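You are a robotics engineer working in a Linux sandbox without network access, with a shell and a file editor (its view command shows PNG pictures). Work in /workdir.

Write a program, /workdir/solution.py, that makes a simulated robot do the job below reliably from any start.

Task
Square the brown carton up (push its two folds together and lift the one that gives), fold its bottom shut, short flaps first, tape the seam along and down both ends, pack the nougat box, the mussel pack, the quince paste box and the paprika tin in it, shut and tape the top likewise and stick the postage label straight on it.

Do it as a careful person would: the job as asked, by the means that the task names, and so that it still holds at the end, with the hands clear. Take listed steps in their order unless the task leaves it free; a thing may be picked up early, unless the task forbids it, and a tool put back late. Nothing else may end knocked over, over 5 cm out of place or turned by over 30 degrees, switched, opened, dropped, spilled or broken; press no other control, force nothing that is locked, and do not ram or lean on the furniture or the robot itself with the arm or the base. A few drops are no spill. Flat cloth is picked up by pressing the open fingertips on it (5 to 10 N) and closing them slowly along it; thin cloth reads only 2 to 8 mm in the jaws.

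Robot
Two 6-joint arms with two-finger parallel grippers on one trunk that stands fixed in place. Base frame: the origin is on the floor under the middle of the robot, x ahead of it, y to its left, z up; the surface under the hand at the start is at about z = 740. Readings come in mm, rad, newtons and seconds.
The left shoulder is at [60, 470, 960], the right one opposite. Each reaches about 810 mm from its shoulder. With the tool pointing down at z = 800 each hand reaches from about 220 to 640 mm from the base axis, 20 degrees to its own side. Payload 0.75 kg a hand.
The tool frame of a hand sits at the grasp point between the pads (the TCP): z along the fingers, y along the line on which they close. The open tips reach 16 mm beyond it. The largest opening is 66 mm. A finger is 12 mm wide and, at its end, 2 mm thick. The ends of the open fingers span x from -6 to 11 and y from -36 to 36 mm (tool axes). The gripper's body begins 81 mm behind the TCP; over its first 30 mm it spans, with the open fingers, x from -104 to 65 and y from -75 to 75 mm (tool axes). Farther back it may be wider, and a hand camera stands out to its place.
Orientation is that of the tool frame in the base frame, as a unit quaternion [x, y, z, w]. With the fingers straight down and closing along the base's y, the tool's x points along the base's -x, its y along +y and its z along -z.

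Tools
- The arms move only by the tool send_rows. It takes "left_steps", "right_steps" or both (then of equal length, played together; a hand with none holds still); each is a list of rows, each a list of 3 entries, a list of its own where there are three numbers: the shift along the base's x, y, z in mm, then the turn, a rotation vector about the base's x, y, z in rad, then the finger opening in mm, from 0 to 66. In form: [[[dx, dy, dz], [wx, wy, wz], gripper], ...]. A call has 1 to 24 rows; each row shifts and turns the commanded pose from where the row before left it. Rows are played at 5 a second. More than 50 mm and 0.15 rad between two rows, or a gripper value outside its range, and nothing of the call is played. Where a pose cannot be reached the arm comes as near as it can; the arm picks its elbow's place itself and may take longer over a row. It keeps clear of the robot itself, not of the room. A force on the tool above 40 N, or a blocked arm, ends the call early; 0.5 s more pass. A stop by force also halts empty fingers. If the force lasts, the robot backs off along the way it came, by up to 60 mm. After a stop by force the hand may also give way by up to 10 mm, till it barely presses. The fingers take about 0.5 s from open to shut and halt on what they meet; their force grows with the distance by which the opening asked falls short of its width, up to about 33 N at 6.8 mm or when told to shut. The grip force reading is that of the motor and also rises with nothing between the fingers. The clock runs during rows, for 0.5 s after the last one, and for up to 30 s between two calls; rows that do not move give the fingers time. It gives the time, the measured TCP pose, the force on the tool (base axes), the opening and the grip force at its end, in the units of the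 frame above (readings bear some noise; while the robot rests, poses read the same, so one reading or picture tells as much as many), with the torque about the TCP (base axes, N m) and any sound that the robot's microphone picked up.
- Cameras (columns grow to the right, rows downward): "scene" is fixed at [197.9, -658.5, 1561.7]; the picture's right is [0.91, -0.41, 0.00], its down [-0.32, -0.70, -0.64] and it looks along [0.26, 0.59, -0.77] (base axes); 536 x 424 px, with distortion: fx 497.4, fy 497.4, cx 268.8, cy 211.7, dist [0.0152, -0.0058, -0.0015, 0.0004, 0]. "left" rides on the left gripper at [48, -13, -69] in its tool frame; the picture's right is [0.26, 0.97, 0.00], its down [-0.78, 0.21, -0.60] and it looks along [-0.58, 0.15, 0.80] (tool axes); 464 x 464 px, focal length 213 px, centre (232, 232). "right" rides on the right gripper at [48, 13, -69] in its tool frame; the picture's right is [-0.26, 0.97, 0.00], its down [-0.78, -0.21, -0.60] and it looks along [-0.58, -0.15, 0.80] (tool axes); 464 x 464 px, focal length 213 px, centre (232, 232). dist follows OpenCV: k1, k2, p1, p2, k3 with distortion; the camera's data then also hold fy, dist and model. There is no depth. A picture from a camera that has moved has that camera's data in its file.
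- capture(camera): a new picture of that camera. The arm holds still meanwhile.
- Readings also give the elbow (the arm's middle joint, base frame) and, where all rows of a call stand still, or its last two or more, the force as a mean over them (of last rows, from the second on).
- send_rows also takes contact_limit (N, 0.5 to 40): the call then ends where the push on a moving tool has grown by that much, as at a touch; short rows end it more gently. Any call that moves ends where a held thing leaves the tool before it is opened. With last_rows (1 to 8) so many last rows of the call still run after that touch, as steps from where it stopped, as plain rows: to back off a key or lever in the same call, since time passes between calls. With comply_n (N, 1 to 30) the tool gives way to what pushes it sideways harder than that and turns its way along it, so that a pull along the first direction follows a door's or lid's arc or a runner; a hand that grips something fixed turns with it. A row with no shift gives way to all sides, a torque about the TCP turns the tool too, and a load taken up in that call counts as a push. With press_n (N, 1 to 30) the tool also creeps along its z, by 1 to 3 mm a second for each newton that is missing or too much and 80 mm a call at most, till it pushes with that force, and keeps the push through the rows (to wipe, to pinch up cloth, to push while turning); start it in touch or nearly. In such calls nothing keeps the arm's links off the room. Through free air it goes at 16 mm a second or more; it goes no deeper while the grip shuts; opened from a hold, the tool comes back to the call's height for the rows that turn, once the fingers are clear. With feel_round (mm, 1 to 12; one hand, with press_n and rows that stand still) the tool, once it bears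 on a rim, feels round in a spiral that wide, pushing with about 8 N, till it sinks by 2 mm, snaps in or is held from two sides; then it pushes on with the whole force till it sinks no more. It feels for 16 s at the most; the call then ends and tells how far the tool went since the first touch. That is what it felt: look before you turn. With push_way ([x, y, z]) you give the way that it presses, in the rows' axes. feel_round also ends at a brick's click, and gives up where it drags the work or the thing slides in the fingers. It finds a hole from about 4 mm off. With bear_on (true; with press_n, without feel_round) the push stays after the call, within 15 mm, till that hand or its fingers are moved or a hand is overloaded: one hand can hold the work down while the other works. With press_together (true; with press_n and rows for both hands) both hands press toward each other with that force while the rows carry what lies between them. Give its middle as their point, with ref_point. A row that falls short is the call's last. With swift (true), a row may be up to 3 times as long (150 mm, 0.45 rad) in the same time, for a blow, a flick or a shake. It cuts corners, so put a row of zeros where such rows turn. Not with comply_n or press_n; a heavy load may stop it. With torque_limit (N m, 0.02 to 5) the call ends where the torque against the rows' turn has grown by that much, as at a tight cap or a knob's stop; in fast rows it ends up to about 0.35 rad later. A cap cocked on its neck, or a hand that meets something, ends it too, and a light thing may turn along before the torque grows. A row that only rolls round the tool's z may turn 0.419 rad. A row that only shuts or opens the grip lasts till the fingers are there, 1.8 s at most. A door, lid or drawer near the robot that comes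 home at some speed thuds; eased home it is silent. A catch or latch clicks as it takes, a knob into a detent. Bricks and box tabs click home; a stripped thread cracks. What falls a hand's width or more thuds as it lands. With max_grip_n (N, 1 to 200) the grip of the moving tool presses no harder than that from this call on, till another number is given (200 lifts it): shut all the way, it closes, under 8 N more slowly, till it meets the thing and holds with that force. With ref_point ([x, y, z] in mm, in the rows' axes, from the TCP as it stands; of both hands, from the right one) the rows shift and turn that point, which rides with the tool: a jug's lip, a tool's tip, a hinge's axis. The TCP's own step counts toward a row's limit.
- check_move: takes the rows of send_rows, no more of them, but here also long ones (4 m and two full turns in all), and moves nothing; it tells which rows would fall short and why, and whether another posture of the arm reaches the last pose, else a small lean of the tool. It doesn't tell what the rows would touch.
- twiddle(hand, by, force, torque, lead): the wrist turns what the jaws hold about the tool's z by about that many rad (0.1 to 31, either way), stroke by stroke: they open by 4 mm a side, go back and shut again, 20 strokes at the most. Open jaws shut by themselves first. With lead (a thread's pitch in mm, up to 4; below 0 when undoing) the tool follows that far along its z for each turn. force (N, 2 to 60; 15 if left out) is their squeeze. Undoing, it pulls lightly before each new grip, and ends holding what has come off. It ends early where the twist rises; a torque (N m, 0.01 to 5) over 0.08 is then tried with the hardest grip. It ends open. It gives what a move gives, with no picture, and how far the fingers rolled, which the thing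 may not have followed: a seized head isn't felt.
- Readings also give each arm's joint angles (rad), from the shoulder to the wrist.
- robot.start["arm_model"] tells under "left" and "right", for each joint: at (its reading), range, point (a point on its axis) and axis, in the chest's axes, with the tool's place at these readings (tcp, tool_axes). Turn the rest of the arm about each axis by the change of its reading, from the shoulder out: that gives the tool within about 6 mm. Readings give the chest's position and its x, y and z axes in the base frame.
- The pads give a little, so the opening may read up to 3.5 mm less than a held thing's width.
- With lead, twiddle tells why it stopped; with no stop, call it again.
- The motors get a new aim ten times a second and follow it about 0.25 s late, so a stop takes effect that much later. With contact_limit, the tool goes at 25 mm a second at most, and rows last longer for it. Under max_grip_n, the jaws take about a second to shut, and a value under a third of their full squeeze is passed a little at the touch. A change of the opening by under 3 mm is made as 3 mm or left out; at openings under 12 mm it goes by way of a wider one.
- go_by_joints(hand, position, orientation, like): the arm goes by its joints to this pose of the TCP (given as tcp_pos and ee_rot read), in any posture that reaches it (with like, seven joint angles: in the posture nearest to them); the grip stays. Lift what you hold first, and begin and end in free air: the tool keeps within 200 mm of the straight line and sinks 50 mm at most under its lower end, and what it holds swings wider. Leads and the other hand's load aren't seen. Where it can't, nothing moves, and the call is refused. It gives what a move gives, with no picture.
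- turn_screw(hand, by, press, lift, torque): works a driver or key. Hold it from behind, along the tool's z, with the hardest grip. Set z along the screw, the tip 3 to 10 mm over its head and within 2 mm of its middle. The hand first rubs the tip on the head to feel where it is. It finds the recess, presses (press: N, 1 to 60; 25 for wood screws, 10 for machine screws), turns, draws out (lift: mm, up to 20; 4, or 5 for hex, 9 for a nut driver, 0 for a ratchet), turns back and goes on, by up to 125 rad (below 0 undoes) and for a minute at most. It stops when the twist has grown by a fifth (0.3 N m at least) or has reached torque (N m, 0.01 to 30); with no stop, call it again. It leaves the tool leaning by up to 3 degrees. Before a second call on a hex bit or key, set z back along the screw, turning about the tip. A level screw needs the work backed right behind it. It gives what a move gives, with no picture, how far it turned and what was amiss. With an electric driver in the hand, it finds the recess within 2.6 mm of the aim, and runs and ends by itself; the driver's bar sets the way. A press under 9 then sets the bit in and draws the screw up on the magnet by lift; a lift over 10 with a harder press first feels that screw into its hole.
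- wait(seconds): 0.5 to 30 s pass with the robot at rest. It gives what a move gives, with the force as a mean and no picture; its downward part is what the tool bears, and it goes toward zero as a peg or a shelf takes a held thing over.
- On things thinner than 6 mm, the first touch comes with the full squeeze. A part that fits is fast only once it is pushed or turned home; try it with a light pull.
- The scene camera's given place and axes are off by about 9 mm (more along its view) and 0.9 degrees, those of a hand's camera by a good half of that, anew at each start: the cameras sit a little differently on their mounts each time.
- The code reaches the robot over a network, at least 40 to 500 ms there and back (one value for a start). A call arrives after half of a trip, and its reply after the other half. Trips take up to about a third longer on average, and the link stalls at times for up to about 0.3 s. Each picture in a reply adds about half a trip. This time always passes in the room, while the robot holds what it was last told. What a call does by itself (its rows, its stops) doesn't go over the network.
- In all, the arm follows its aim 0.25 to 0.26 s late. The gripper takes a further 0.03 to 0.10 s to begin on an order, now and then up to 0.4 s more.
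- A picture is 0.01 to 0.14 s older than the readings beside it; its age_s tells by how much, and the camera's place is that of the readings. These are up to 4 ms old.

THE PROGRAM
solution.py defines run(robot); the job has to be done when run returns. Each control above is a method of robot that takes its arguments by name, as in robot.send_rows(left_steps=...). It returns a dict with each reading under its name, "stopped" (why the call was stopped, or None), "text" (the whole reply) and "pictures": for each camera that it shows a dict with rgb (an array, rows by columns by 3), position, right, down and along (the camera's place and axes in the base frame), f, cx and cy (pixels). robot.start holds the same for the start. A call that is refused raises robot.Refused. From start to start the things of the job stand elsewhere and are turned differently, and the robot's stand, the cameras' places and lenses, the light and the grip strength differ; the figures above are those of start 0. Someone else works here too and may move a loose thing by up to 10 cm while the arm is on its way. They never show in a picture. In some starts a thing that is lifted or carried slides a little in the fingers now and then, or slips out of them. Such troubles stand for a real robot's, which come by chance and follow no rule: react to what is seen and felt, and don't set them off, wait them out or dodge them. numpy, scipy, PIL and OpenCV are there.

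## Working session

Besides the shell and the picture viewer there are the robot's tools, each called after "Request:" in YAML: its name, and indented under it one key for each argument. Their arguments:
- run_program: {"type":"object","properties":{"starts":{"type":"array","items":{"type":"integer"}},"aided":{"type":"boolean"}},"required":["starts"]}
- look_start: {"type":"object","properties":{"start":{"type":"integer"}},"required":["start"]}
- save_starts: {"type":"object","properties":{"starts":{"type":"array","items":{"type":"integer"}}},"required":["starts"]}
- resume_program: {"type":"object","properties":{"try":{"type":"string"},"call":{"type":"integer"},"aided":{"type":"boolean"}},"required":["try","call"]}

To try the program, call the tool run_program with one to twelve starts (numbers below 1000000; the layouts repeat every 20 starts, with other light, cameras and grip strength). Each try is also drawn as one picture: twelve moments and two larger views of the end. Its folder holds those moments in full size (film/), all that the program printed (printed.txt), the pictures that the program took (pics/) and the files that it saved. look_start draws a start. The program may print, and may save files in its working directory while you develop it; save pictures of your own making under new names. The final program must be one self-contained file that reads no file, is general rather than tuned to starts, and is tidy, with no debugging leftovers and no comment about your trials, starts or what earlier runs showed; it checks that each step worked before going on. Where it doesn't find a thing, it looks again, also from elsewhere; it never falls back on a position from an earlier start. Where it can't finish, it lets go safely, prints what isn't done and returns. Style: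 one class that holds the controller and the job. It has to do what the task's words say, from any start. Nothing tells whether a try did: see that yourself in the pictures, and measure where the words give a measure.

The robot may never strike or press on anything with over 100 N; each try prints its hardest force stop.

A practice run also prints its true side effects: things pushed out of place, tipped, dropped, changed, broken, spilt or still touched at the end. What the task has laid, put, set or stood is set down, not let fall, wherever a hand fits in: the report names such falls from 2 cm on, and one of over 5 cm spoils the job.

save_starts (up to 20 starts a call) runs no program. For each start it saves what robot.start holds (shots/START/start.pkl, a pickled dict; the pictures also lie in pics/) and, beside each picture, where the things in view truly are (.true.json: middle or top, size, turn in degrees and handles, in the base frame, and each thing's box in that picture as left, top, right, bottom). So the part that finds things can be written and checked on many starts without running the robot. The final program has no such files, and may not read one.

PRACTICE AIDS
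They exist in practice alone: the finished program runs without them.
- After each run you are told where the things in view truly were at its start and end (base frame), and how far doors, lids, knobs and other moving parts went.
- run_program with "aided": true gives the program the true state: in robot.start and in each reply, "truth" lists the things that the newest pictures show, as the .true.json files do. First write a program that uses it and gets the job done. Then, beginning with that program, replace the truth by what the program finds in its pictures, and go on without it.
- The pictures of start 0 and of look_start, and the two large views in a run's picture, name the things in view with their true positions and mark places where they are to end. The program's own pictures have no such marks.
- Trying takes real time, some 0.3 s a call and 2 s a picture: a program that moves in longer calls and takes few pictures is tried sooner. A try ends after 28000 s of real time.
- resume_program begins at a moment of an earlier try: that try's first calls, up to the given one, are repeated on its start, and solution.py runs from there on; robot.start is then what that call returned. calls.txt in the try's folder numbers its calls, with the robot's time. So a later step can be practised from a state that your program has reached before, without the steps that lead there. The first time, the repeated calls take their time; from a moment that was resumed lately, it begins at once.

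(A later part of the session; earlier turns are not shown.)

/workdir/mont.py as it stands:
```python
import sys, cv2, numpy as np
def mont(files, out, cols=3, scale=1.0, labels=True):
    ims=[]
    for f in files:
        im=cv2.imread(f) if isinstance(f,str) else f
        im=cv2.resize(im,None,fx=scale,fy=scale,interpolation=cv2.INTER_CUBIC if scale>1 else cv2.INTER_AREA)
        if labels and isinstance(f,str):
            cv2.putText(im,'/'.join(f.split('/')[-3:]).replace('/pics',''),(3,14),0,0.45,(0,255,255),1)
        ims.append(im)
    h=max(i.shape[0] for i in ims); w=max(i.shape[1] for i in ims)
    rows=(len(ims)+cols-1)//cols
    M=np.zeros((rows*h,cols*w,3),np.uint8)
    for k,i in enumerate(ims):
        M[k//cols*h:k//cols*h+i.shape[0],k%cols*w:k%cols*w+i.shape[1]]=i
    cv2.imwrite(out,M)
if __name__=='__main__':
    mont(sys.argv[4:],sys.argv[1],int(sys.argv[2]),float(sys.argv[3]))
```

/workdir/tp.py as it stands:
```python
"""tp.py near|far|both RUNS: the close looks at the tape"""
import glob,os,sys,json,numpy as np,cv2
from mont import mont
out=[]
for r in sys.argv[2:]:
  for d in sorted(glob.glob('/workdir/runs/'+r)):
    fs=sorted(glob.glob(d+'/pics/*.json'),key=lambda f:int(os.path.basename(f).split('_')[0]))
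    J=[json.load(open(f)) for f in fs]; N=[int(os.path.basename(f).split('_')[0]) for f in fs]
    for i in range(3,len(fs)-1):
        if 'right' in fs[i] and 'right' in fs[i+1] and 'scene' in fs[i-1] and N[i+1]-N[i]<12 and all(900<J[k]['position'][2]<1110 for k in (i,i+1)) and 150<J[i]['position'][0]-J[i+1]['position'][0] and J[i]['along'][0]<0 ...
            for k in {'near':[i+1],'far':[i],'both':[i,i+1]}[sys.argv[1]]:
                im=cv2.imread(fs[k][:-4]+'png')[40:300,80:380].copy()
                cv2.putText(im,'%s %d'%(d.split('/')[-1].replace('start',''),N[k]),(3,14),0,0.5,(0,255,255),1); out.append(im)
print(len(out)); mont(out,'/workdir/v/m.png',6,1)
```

Request:
run_program:
  starts: [255,257,258,259,242,245,254,256]

```text
start 255: the program ran to its end; ended at 1581 s after 755 calls; force stops 0; side effects: none; picture: runs/144_start255/film.png
truly, at the start (base frame, mm): nougat box middle [387.0, 240.0, 759.0], turned -89.0 degrees; brown carton inside top [446.0, -74.0, 816.0], turned -111.0 degrees; mussel pack middle [472.0, 253.0, 762.0], turned -94.0 degrees; quince paste box middle [570.0, 127.0, 766.0], turned -95.0 degrees; paprika tin middle [450.0, 129.0, 781.0], turned -85.0 degrees; postage label middle [587.0, 251.0, 823.0], turned -91.0 degrees; brown carton back bottom flap middle [354.0, -194.0, 751.0], turned to 0.0 degrees (shut 90.0, open 0.0); brown carton back wall middle [433.0, -224.0, 751.0], turned to 178.0 degrees (shut 90.0, open 0.0); brown carton front bottom flap middle [405.0, -58.0, 742.0], turned to -0.0 degrees (shut 90.0, open 0.0); brown carton left bottom flap middle [421.0, -29.0, 748.0], turned to 0.0 degrees (shut 90.0, open 0.0); brown carton left wall middle [497.0, -58.0, 748.0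], turned to 2.0 degrees (shut 90.0, open 0.0); brown carton back top flap middle [513.0, -254.0, 751.0], turned to 0.0 degrees (shut 90.0, open 0.0); brown carton front top flap middle [564.0, -119.0, 742.0], turned to -0.0 degrees (shut 90.0, open 0.0); brown carton left top flap middle [572.0, -87.0, 748.0], turned to 0.0 degrees (shut 90.0, open 0.0); red tape gun middle [499.0, -439.0, 777.0], turned -3.0 degrees; parcel board middle [511.0, 203.0, 744.0], turned -91.0 degrees
truly, at the end (base frame, mm): brown carton middle [400.0, -252.0, 790.0], turned 159.0 degrees; postage label middle [439.0, -147.0, 840.0], turned -108.0 degrees; red tape gun middle [508.0, -445.0, 777.0], turned -7.0 degrees; tape gun board middle [500.0, -452.0, 744.0], turned -93.0 degrees; brown carton front top flap middle [413.0, -217.0, 838.0], turned to 90.3 degrees (shut 90.0, open 0.0); brown carton right top flap middle [360.0, -156.0, 834.0], turned to 90.5 degrees (shut 90.0, open 0.0); brown carton left top flap middle [490.0, -207.0, 834.0], turned to 90.3 degrees (shut 90.0, open 0.0)
truly, parts that move: brown carton back bottom flap turns from 90 (shut) to 0 (open) degrees: 0 at the start, -9.9 to 90.4 on the way, 90.1 at the end; brown carton back wall turns from 90 (shut) to 0 (open) degrees: 178 at the start, 45 to 178 on the way, 91.1 at the end; brown carton front bottom flap turns from 90 (shut) to 0 (open) degrees: -0 at the start, -2.4 to 90.5 on the way, 90 at the end; brown carton left bottom flap turns from 90 (shut) to 0 (open) degrees: 0 at the start, 0 to 153 on the way, 89.7 at the end; brown carton left wall turns from 90 (shut) to 0 (open) degrees: 2 at the start, 2 to 135 on the way, 88.9 at the end; brown carton back top flap turns from 90 (shut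) to 0 (open) degrees: 0 at the start, -84.9 to 90.4 on the way, 90.4 at the end; brown carton front top flap turns from 90 (shut) to 0 (open) degrees: -0 at the start, -91.6 to 90.5 on the way, 90.3 at the end; brown carton left top flap turns from 90 (shut) to 0 (open) degrees: 0 at the start, -1 to 142.4 on the way, 90.3 at the end

start 257: the program ran to its end; ended at 1468 s after 788 calls; force stops 0; side effects: none; picture: runs/144_start257/film.png
truly, at the start (base frame, mm): nougat box middle [347.0, 184.0, 759.0], turned -90.0 degrees; brown carton inside top [426.0, -177.0, 816.0], turned -83.0 degrees; mussel pack middle [432.0, 197.0, 762.0], turned -95.0 degrees; quince paste box middle [529.0, 70.0, 766.0], turned -96.0 degrees; paprika tin middle [409.0, 73.0, 781.0], turned -86.0 degrees; postage label middle [547.0, 194.0, 823.0], turned -92.0 degrees; brown carton left bottom flap middle [384.0, -149.0, 748.0], turned to 0.0 degrees (shut 90.0, open 0.0); brown carton front bottom flap middle [384.0, -182.0, 742.0], turned to 0.0 degrees (shut 90.0, open 0.0); brown carton left wall middle [464.0, -139.0, 748.0], turned to 2.0 degrees (shut 90.0, open 0.0); brown carton back bottom flap middle [401.0, -326.0, 751.0], turned to 0.0 degrees (shut 90.0, open 0.0); parcel board middle [471.0, 146.0, 744.0], turned -92.0 degrees; brown carton back wall middle [485.0, -316.0, 751.0], turned to 178.0 degrees (shut 90.0, open 0.0); brown carton left top flap middle [545.0, -130.0, 748.0], turned to 0.0 degrees (shut 90.0, open 0.0); brown carton front top flap middle [553.0, -162.0, 742.0], turned to 0.0 degrees (shut 90.0, open 0.0); label feeder middle [573.0, 193.0, 785.0], turned -92.0 degrees; brown carton back top flap middle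 [570.0, -306.0, 751.0], turned to 0.0 degrees (shut 90.0, open 0.0)
truly, at the end (base frame, mm): brown carton middle [358.0, -203.0, 790.0], turned 161.0 degrees; postage label middle [392.0, -99.0, 840.0], turned -104.0 degrees; red tape gun middle [467.0, -508.0, 777.0], turned -4.0 degrees; tape gun board middle [456.0, -522.0, 744.0], turned -96.0 degrees; brown carton front top flap middle [370.0, -168.0, 838.0], turned to 90.3 degrees (shut 90.0, open 0.0)
truly, parts that move: brown carton left bottom flap turns from 90 (shut) to 0 (open) degrees: 0 at the start, 0 to 153.8 on the way, 89.7 at the end; brown carton front bottom flap turns from 90 (shut) to 0 (open) degrees: 0 at the start, -0.1 to 90.4 on the way, 90 at the end; brown carton left wall turns from 90 (shut) to 0 (open) degrees: 2 at the start, 2 to 135 on the way, 88.8 at the end; brown carton back bottom flap turns from 90 (shut) to 0 (open) degrees: 0 at the start, -1.5 to 90 on the way, 90 at the end; brown carton back wall turns from 90 (shut) to 0 (open) degrees: 178 at the start, 45 to 178 on the way, 91.2 at the end; brown carton left top flap turns from 90 (shut) to 0 (open) degrees: 0 at the start, -0.1 to 142.4 on the way, 90 at the end; brown carton front top flap turns from 90 (shut) to 0 (open) degrees: 0 at the start, -92.9 to 90.4 on the way, 90.3 at the end; brown carton back top flap turns from 90 (shut) to 0 (open) degrees: 0 at the start, -83.5 to 90.3 on the way, 90.3 at the end
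pack_next: the quince paste box was missed
pack_next: the fingers did not get round the quince paste box

start 258: the program ran to its end; ended at 1661 s after 754 calls; force stops 0; side effects: none; picture: runs/144_start258/film.png
truly, at the start (base frame, mm): brown carton middle [464.0, -230.0, 742.0], turned -86.0 degrees; nougat box middle [438.0, 231.0, 759.0], turned -177.0 degrees; brown carton inside top [422.0, -233.0, 816.0], turned -86.0 degrees; mussel pack middle [455.0, 146.0, 762.0], turned 178.0 degrees; quince paste box middle [332.0, 44.0, 766.0], turned 177.0 degrees; paprika tin middle [330.0, 164.0, 781.0], turned -173.0 degrees; postage label middle [457.0, 31.0, 823.0], turned -179.0 degrees; brown carton left bottom flap middle [381.0, -203.0, 748.0], turned to 0.0 degrees (shut 90.0, open 0.0); brown carton front bottom flap middle [379.0, -236.0, 742.0], turned to 0.0 degrees (shut 90.0, open 0.0); brown carton left wall middle [462.0, -198.0, 748.0], turned to 2.0 degrees (shut 90.0, open 0.0); brown carton back bottom flap middle [389.0, -380.0, 751.0], turned to 0.0 degrees (shut 90.0, open 0.0); brown carton left top flap middle [543.0, -193.0, 748.0], turned to 0.0 degrees (shut 90.0, open 0.0); label feeder middle [458.0, 5.0, 785.0], turned -179.0 degrees; brown carton back wall middle [474.0, -375.0, 751.0], turned to 178.0 degrees (shut 90.0, open 0.0); brown carton front top flap middle [549.0, -225.0, 742.0], turned to 0.0 degrees (shut 90.0, open 0.0); parcel board middle [406.0, 105.0, 744.0], turned -179.0 degrees
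truly, at the end (base frame, mm): brown carton middle [349.0, -267.0, 790.0], turned 156.0 degrees; postage label middle [391.0, -172.0, 840.0], turned -114.0 degrees; red tape gun middle [475.0, -613.0, 777.0], turned 3.0 degrees; brown carton front top flap middle [364.0, -234.0, 838.0], turned to 90.4 degrees (shut 90.0, open 0.0); tape gun board middle [470.0, -618.0, 744.0], turned -85.0 degrees; brown carton left top flap middle [442.0, -229.0, 833.0], turned to 91.7 degrees (shut 90.0, open 0.0); brown carton right top flap middle [315.0, -170.0, 833.0], turned to 91.4 degrees (shut 90.0, open 0.0); brown carton back top flap middle [392.0, -164.0, 838.0], turned to 90.4 degrees (shut 90.0, open 0.0); brown carton right wall middle [281.0, -155.0, 790.0], turned to 88.9 degrees (shut 90.0, open 0.0)
truly, parts that move: brown carton left bottom flap turns from 90 (shut) to 0 (open) degrees: 0 at the start, 0 to 149.7 on the way, 89.7 at the end; brown carton front bottom flap turns from 90 (shut) to 0 (open) degrees: 0 at the start, 0 to 90.4 on the way, 90 at the end; brown carton left wall turns from 90 (shut) to 0 (open) degrees: 2 at the start, 2 to 135 on the way, 88.9 at the end; brown carton back bottom flap turns from 90 (shut) to 0 (open) degrees: 0 at the start, -1.5 to 90.3 on the way, 90 at the end; brown carton left top flap turns from 90 (shut) to 0 (open) degrees: 0 at the start, -0.1 to 142.4 on the way, 91.7 at the end; brown carton back wall turns from 90 (shut) to 0 (open) degrees: 178 at the start, 45 to 178 on the way, 91.1 at the end; brown carton front top flap turns from 90 (shut) to 0 (open) degrees: 0 at the start, -92.7 to 90.8 on the way, 90.4 at the end; brown carton back top flap turns from 90 (shut) to 0 (open) degrees: 0 at the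 start, -87.3 to 90.4 on the way, 90.4 at the end

start 259: the program ran to its end; ended at 1804 s after 883 calls; force stops 1, the hardest at 57 N; side effects: none; picture: runs/144_start259/film.png
truly, at the start (base frame, mm): brown carton middle [451.0, -244.0, 742.0], turned -95.0 degrees; nougat box middle [490.0, 204.0, 759.0], turned -177.0 degrees; brown carton inside top [409.0, -241.0, 816.0], turned -95.0 degrees; mussel pack middle [505.0, 119.0, 762.0], turned 178.0 degrees; quince paste box middle [381.0, 18.0, 766.0], turned 177.0 degrees; paprika tin middle [380.0, 138.0, 781.0], turned -173.0 degrees; postage label middle [506.0, 4.0, 823.0], turned -179.0 degrees; brown carton front bottom flap middle [367.0, -237.0, 742.0], turned to 0.0 degrees (shut 90.0, open 0.0); brown carton left bottom flap middle [373.0, -205.0, 748.0], turned to 0.0 degrees (shut 90.0, open 0.0); brown carton back bottom flap middle [354.0, -381.0, 751.0], turned to 0.0 degrees (shut 90.0, open 0.0); brown carton left wall middle [454.0, -212.0, 748.0], turned to 2.0 degrees (shut 90.0, open 0.0); brown carton back wall middle [438.0, -389.0, 751.0], turned to 178.0 degrees (shut 90.0, open 0.0); brown carton front top flap middle [536.0, -252.0, 742.0], turned to 0.0 degrees (shut 90.0, open 0.0); brown carton left top flap middle [535.0, -219.0, 748.0], turned to 0.0 degrees (shut 90.0, open 0.0); brown carton back top flap middle [523.0, -396.0, 751.0], turned to 0.0 degrees (shut 90.0, open 0.0); label feeder middle [507.0, -22.0, 785.0], turned -179.0 degrees
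truly, at the end (base frame, mm): brown carton middle [408.0, -263.0, 790.0], turned -171.0 degrees; postage label middle [389.0, -158.0, 840.0], turned 99.0 degrees; red tape gun middle [415.0, -665.0, 777.0], turned 5.0 degrees; tape gun board middle [414.0, -675.0, 744.0], turned -84.0 degrees; brown carton front top flap middle [402.0, -227.0, 838.0], turned to 90.3 degrees (shut 90.0, open 0.0); brown carton right top flap middle [324.0, -200.0, 834.0], turned to 89.9 degrees (shut 90.0, open 0.0); brown carton right wall middle [288.0, -207.0, 790.0], turned to 88.1 degrees (shut 90.0, open 0.0); brown carton back top flap middle [385.0, -154.0, 838.0], turned to 90.2 degrees (shut 90.0, open 0.0); brown carton left top flap middle [463.0, -180.0, 834.0], turned to 89.9 degrees (shut 90.0, open 0.0)
truly, parts that move: brown carton front bottom flap turns from 90 (shut) to 0 (open) degrees: 0 at the start, -0.3 to 90.4 on the way, 90 at the end; brown carton left bottom flap turns from 90 (shut) to 0 (open) degrees: 0 at the start, 0 to 152 on the way, 89.7 at the end; brown carton back bottom flap turns from 90 (shut) to 0 (open) degrees: 0 at the start, -6.8 to 90 on the way, 90 at the end; brown carton left wall turns from 90 (shut) to 0 (open) degrees: 2 at the start, 2 to 135 on the way, 88.1 at the end; brown carton back wall turns from 90 (shut) to 0 (open) degrees: 178 at the start, 45 to 178 on the way, 91.9 at the end; brown carton front top flap turns from 90 (shut) to 0 (open) degrees: 0 at the start, -90.2 to 90.5 on the way, 90.3 at the end; brown carton left top flap turns from 90 (shut) to 0 (open) degrees: 0 at the start, -1.3 to 142.6 on the way, 89.9 at the end; brown carton back top flap turns from 90 (shut) to 0 (open) degrees: 0 at the start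, -90.4 to 90.3 on the way, 90.2 at the end
roll_over: stopped in row 3 (left hand): the arm was blocked (hand on something outside); the commanded pose is now the measured one
pack_next: stopped in row 4 (right hand): the held thing left the tool; the commanded pose is now the measured one
seal: stopped in row 4 (right hand): the force on the tool passed its limit at 57 N (the readings are from after the stop); the commanded pose is now the measured one

start 242: the program ran to its end; ended at 1630 s after 776 calls; force stops 0; side effects: none; picture: runs/144_start242/film.png
truly, at the start (base frame, mm): brown carton middle [450.0, -105.0, 742.0], turned -74.0 degrees; nougat box middle [337.0, 97.0, 759.0], turned -7.0 degrees; brown carton inside top [410.0, -117.0, 816.0], turned -74.0 degrees; mussel pack middle [335.0, 184.0, 762.0], turned -12.0 degrees; quince paste box middle [474.0, 263.0, 766.0], turned -13.0 degrees; paprika tin middle [456.0, 145.0, 781.0], turned -3.0 degrees; postage label middle [353.0, 297.0, 823.0], turned -9.0 degrees; label feeder middle [357.0, 323.0, 785.0], turned -9.0 degrees; parcel board middle [391.0, 215.0, 744.0], turned -9.0 degrees; brown carton left bottom flap middle [363.0, -96.0, 748.0], turned to 0.0 degrees (shut 90.0, open 0.0); brown carton front bottom flap middle [369.0, -128.0, 742.0], turned to 0.0 degrees (shut 90.0, open 0.0); brown carton left wall middle [441.0, -74.0, 748.0], turned to 2.0 degrees (shut 90.0, open 0.0); brown carton back bottom flap middle [409.0, -268.0, 751.0], turned to 0.0 degrees (shut 90.0, open 0.0); brown carton left top flap middle [519.0, -51.0, 748.0], turned to 0.0 degrees (shut 90.0, open 0.0); yellow t-shirt middle [723.0, 234.0, 776.0], its own corners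 (two of the hem, then the upper outer ends) [[644.0, 229.0, 745.0], [716.0, 239.0, 745.0], [772.0, 136.0, 745.0], [668.0, 311.0, 745.0]], the middle of its top edge [806.0, 212.0, 749.0], 20% lying open; brown carton front top flap middle [532.0, -81.0, 742.0], turned to 0.0 degrees (shut 90.0, open 0.0)
truly, at the end (base frame, mm): brown carton middle [361.0, -194.0, 790.0], turned 160.0 degrees; postage label middle [398.0, -103.0, 840.0], turned -110.0 degrees; red tape gun middle [431.0, -506.0, 777.0], turned -3.0 degrees; tape gun board middle [426.0, -520.0, 744.0], turned -94.0 degrees; label feeder middle [357.0, 323.0, 785.0], turned -9.0 degrees; brown carton front top flap middle [374.0, -159.0, 838.0], turned to 90.3 degrees (shut 90.0, open 0.0); parcel board middle [391.0, 215.0, 744.0], turned -9.0 degrees
truly, parts that move: brown carton left bottom flap turns from 90 (shut) to 0 (open) degrees: 0 at the start, 0 to 151.9 on the way, 89.7 at the end; brown carton front bottom flap turns from 90 (shut) to 0 (open) degrees: 0 at the start, 0 to 90.5 on the way, 90 at the end; brown carton left wall turns from 90 (shut) to 0 (open) degrees: 2 at the start, 2 to 135 on the way, 88.7 at the end; brown carton back bottom flap turns from 90 (shut) to 0 (open) degrees: 0 at the start, -1.5 to 90.4 on the way, 90 at the end; brown carton left top flap turns from 90 (shut) to 0 (open) degrees: 0 at the start, -0.1 to 142.4 on the way, 90.1 at the end; brown carton front top flap turns from 90 (shut) to 0 (open) degrees: 0 at the start, -94.2 to 90.4 on the way, 90.3 at the end; brown carton back wall turns from 90 (shut) to 0 (open) degrees: 178 at the start, 45 to 178 on the way, 91.3 at the end; brown carton back top flap turns from 90 (shut) to 0 (open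) degrees: 0 at the start, -87.7 to 90.4 on the way, 90.3 at the end

start 245: the program ran to its end; ended at 1025 s after 465 calls; force stops 0; side effects: none; picture: runs/144_start245/film.png
truly, at the start (base frame, mm): brown carton middle [358.0, -229.0, 742.0], turned -94.0 degrees; nougat box middle [448.0, 209.0, 759.0], turned 174.0 degrees; brown carton inside top [316.0, -226.0, 816.0], turned -94.0 degrees; mussel pack middle [452.0, 123.0, 762.0], turned 169.0 degrees; quince paste box middle [315.0, 40.0, 766.0], turned 168.0 degrees; paprika tin middle [331.0, 159.0, 781.0], turned 178.0 degrees; postage label middle [437.0, 9.0, 823.0], turned 172.0 degrees; label feeder middle [433.0, -17.0, 785.0], turned 172.0 degrees; brown carton left wall middle [360.0, -196.0, 748.0], turned to 2.0 degrees (shut 90.0, open 0.0); parcel board middle [397.0, 90.0, 744.0], turned 172.0 degrees; brown carton left bottom flap middle [279.0, -191.0, 748.0], turned to 0.0 degrees (shut 90.0, open 0.0); brown carton left top flap middle [441.0, -202.0, 748.0], turned to 0.0 degrees (shut 90.0, open 0.0); brown carton front bottom flap middle [273.0, -223.0, 742.0], turned to 0.0 degrees (shut 90.0, open 0.0); brown carton front top flap middle [443.0, -235.0, 742.0], turned to 0.0 degrees (shut 90.0, open 0.0); brown carton back wall middle [348.0, -373.0, 751.0], turned to 178.0 degrees (shut 90.0, open 0.0); brown carton back bottom flap middle [263.0, -368.0, 751.0], turned to 0.0 degrees (shut 90.0, open 0.0)
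truly, at the end (base frame, mm): brown carton middle [411.0, -413.0, 790.0], turned 167.0 degrees; nougat box middle [432.0, 111.0, 787.0], turned -159.0 degrees; brown carton inside top [428.0, -340.0, 748.0], turned 167.0 degrees; mussel pack middle [452.0, 122.0, 762.0], turned 170.0 degrees; quince paste box middle [315.0, 40.0, 766.0], turned 168.0 degrees; paprika tin middle [331.0, 159.0, 781.0], turned 178.0 degrees; postage label middle [437.0, 9.0, 823.0], turned 172.0 degrees; brown carton front top flap middle [405.0, -440.0, 862.0], turned to -48.9 degrees (shut 90.0, open 0.0); brown carton right top flap middle [321.0, -316.0, 871.0], turned to 0.4 degrees (shut 90.0, open 0.0); red tape gun middle [423.0, -580.0, 777.0], turned -2.0 degrees; brown carton right wall middle [321.0, -316.0, 790.0], turned to 87.5 degrees (shut 90.0, open 0.0); tape gun board middle [412.0, -587.0, 744.0], turned -91.0 degrees; brown carton left top flap middle [530.0, -364.0, 871.0], turned to -1.2 degrees (shut 90.0, open 0.0); brown carton front bottom flap middle [420.0, -377.0, 742.0], turned to 90.2 degrees (shut 90.0, open 0.0); brown carton right bottom flap middle [357.0, -323.0, 746.0], turned to 89.9 degrees (shut 90.0, open 0.0); brown carton back top flap middle [446.0, -238.0, 861.0], turned to -51.9 degrees (shut 90.0, open 0.0)
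truly, parts that move: brown carton left wall turns from 90 (shut) to 0 (open) degrees: 2 at the start, 2 to 135 on the way, 87.5 at the end; brown carton left bottom flap turns from 90 (shut) to 0 (open) degrees: 0 at the start, 0 to 154.1 on the way, 89.9 at the end; brown carton left top flap turns from 90 (shut) to 0 (open) degrees: 0 at the start, -1.3 to 0 on the way, -1.2 at the end; brown carton front bottom flap turns from 90 (shut) to 0 (open) degrees: 0 at the start, -3.3 to 90.4 on the way, 90.2 at the end; brown carton front top flap turns from 90 (shut) to 0 (open) degrees: 0 at the start, -87.4 to 2 on the way, -48.9 at the end; brown carton back wall turns from 90 (shut) to 0 (open) degrees: 178 at the start, 45 to 178 on the way, 92.5 at the end; brown carton back bottom flap turns from 90 (shut) to 0 (open) degrees: 0 at the start, -10.5 to 90 on the way, 90 at the end; brown carton back top flap turns from 90 (shut) to 0 (open) degrees: 0 at the start, -92.5 to 1.2 on the way, -51.9 at the end
pack_next: stopped in row 9 (left hand): the held thing left the tool; the commanded pose is now the measured one
Stopped, as the nougat box is not to be found. Not done: packing it, shutting and taping its top, sticking the label on.

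start 254: the program ran to its end; ended at 1486 s after 775 calls; force stops 0; side effects: none; picture: runs/144_start254/film.png
truly, at the start (base frame, mm): brown carton middle [390.0, -66.0, 742.0], turned -104.0 degrees; nougat box middle [501.0, 395.0, 759.0], turned 174.0 degrees; brown carton inside top [349.0, -56.0, 816.0], turned -104.0 degrees; mussel pack middle [504.0, 309.0, 762.0], turned 169.0 degrees; quince paste box middle [366.0, 227.0, 766.0], turned 168.0 degrees; paprika tin middle [383.0, 346.0, 781.0], turned 178.0 degrees; postage label middle [488.0, 195.0, 823.0], turned 172.0 degrees; brown carton left bottom flap middle [320.0, -14.0, 748.0], turned to 0.0 degrees (shut 90.0, open 0.0); brown carton left wall middle [398.0, -34.0, 748.0], turned to 2.0 degrees (shut 90.0, open 0.0); brown carton front bottom flap middle [308.0, -45.0, 742.0], turned to 0.0 degrees (shut 90.0, open 0.0); brown carton left top flap middle [477.0, -54.0, 748.0], turned to 0.0 degrees (shut 90.0, open 0.0); brown carton front top flap middle [473.0, -87.0, 742.0], turned to 0.0 degrees (shut 90.0, open 0.0); brown carton back bottom flap middle [272.0, -186.0, 751.0], turned to 0.0 degrees (shut 90.0, open 0.0); brown carton back wall middle [355.0, -206.0, 751.0], turned to 178.0 degrees (shut 90.0, open 0.0); label feeder middle [484.0, 169.0, 785.0], turned 172.0 degrees; brown carton back top flap middle [437.0, -227.0, 751.0], turned to 0.0 degrees (shut 90.0, open 0.0)
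truly, at the end (base frame, mm): brown carton middle [365.0, -189.0, 790.0], turned -179.0 degrees; postage label middle [360.0, -79.0, 840.0], turned 87.0 degrees; red tape gun middle [437.0, -473.0, 777.0], turned 12.0 degrees; tape gun board middle [433.0, -484.0, 744.0], turned -77.0 degrees; parcel board middle [449.0, 276.0, 744.0], turned 172.0 degrees; brown carton front top flap middle [364.0, -152.0, 838.0], turned to 90.3 degrees (shut 90.0, open 0.0)
truly, parts that move: brown carton left bottom flap turns from 90 (shut) to 0 (open) degrees: 0 at the start, 0 to 152.8 on the way, 89.7 at the end; brown carton left wall turns from 90 (shut) to 0 (open) degrees: 2 at the start, 2 to 135 on the way, 88.6 at the end; brown carton front bottom flap turns from 90 (shut) to 0 (open) degrees: 0 at the start, -0.1 to 90.4 on the way, 90 at the end; brown carton left top flap turns from 90 (shut) to 0 (open) degrees: 0 at the start, -0.2 to 142.6 on the way, 90 at the end; brown carton front top flap turns from 90 (shut) to 0 (open) degrees: 0 at the start, -93.4 to 90.4 on the way, 90.3 at the end; brown carton back bottom flap turns from 90 (shut) to 0 (open) degrees: 0 at the start, -5.4 to 90.3 on the way, 90 at the end; brown carton back wall turns from 90 (shut) to 0 (open) degrees: 178 at the start, 45 to 178 on the way, 91.4 at the end; brown carton back top flap turns from 90 (shut) to 0 (open) degrees: 0 at the start, -83.1 to 90.4 on the way, 90.3 at the end
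pack_next: the paprika tin was missed

start 256: the program ran to its end; ended at 1601 s after 846 calls; force stops 0; side effects: none; picture: runs/144_start256/film.png
truly, at the start (base frame, mm): nougat box middle [578.0, 5.0, 759.0], turned 89.0 degrees; brown carton inside top [438.0, -253.0, 816.0], turned -100.0 degrees; mussel pack middle [492.0, -6.0, 762.0], turned 84.0 degrees; quince paste box middle [399.0, 125.0, 766.0], turned 83.0 degrees; paprika tin middle [519.0, 118.0, 781.0], turned 93.0 degrees; postage label middle [377.0, 1.0, 823.0], turned 87.0 degrees; label feeder middle [351.0, 2.0, 785.0], turned 87.0 degrees; brown carton left bottom flap middle [405.0, -214.0, 748.0], turned to 0.0 degrees (shut 90.0, open 0.0); brown carton front bottom flap middle [396.0, -246.0, 742.0], turned to 0.0 degrees (shut 90.0, open 0.0); brown carton back bottom flap middle [370.0, -388.0, 751.0], turned to 0.0 degrees (shut 90.0, open 0.0); brown carton left wall middle [485.0, -229.0, 748.0], turned to 2.0 degrees (shut 90.0, open 0.0); parcel board middle [455.0, 46.0, 744.0], turned 87.0 degrees; brown carton back wall middle [454.0, -403.0, 751.0], turned to 178.0 degrees (shut 90.0, open 0.0); brown carton left top flap middle [565.0, -243.0, 748.0], turned to 0.0 degrees (shut 90.0, open 0.0); brown carton front top flap middle [563.0, -276.0, 742.0], turned to 0.0 degrees (shut 90.0, open 0.0); brown carton back top flap middle [538.0, -418.0, 751.0], turned to 0.0 degrees (shut 90.0, open 0.0)
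truly, at the end (base frame, mm): brown carton middle [344.0, -277.0, 790.0], turned 150.0 degrees; postage label middle [368.0, -244.0, 840.0], turned 60.0 degrees; red tape gun middle [450.0, -630.0, 777.0], turned 3.0 degrees; brown carton front top flap middle [362.0, -245.0, 838.0], turned to 90.3 degrees (shut 90.0, open 0.0); tape gun board middle [451.0, -637.0, 744.0], turned -84.0 degrees; brown carton left top flap middle [440.0, -247.0, 834.0], turned to 90.0 degrees (shut 90.0, open 0.0); brown carton right top flap middle [319.0, -176.0, 834.0], turned to 90.0 degrees (shut 90.0, open 0.0); brown carton left wall middle [472.0, -265.0, 790.0], turned to 88.9 degrees (shut 90.0, open 0.0); brown carton back top flap middle [397.0, -178.0, 838.0], turned to 90.2 degrees (shut 90.0, open 0.0); brown carton right wall middle [287.0, -158.0, 790.0], turned to 88.9 degrees (shut 90.0, open 0.0)
truly, parts that move: brown carton left bottom flap turns from 90 (shut) to 0 (open) degrees: 0 at the start, 0 to 153 on the way, 89.7 at the end; brown carton front bottom flap turns from 90 (shut) to 0 (open) degrees: 0 at the start, -0.1 to 90.6 on the way, 90 at the end; brown carton back bottom flap turns from 90 (shut) to 0 (open) degrees: 0 at the start, -6.1 to 90.3 on the way, 90 at the end; brown carton left wall turns from 90 (shut) to 0 (open) degrees: 2 at the start, 2 to 135 on the way, 88.9 at the end; brown carton back wall turns from 90 (shut) to 0 (open) degrees: 178 at the start, 45 to 178 on the way, 91.1 at the end; brown carton left top flap turns from 90 (shut) to 0 (open) degrees: 0 at the start, -1.5 to 142.5 on the way, 90 at the end; brown carton front top flap turns from 90 (shut) to 0 (open) degrees: 0 at the start, -89.9 to 90.6 on the way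, 90.3 at the end; brown carton back top flap turns from 90 (shut) to 0 (open) degrees: 0 at the start, -86.1 to 90.3 on the way, 90.2 at the end
```

```bash
cd /workdir; export OMP_NUM_THREADS=1 OPENBLAS_NUM_THREADS=1
python3 tp.py both '144_*'; ls runs/144_start245/pics | tail -30
```

```text
30
462_right.json
462_right.png
463_scene.json
463_scene.png
465_left.json
465_left.png
479_left.json
479_left.png
481_right.json
481_right.png
482_scene.json
482_scene.png
484_left.json
484_left.png
486_right.json
486_right.png
487_scene.json
487_scene.png
489_left.json
489_left.png
491_right.json
491_right.png
492_scene.json
492_scene.png
494_left.json
494_left.png
496_right.json
496_right.png
497_scene.json
497_scene.png
```

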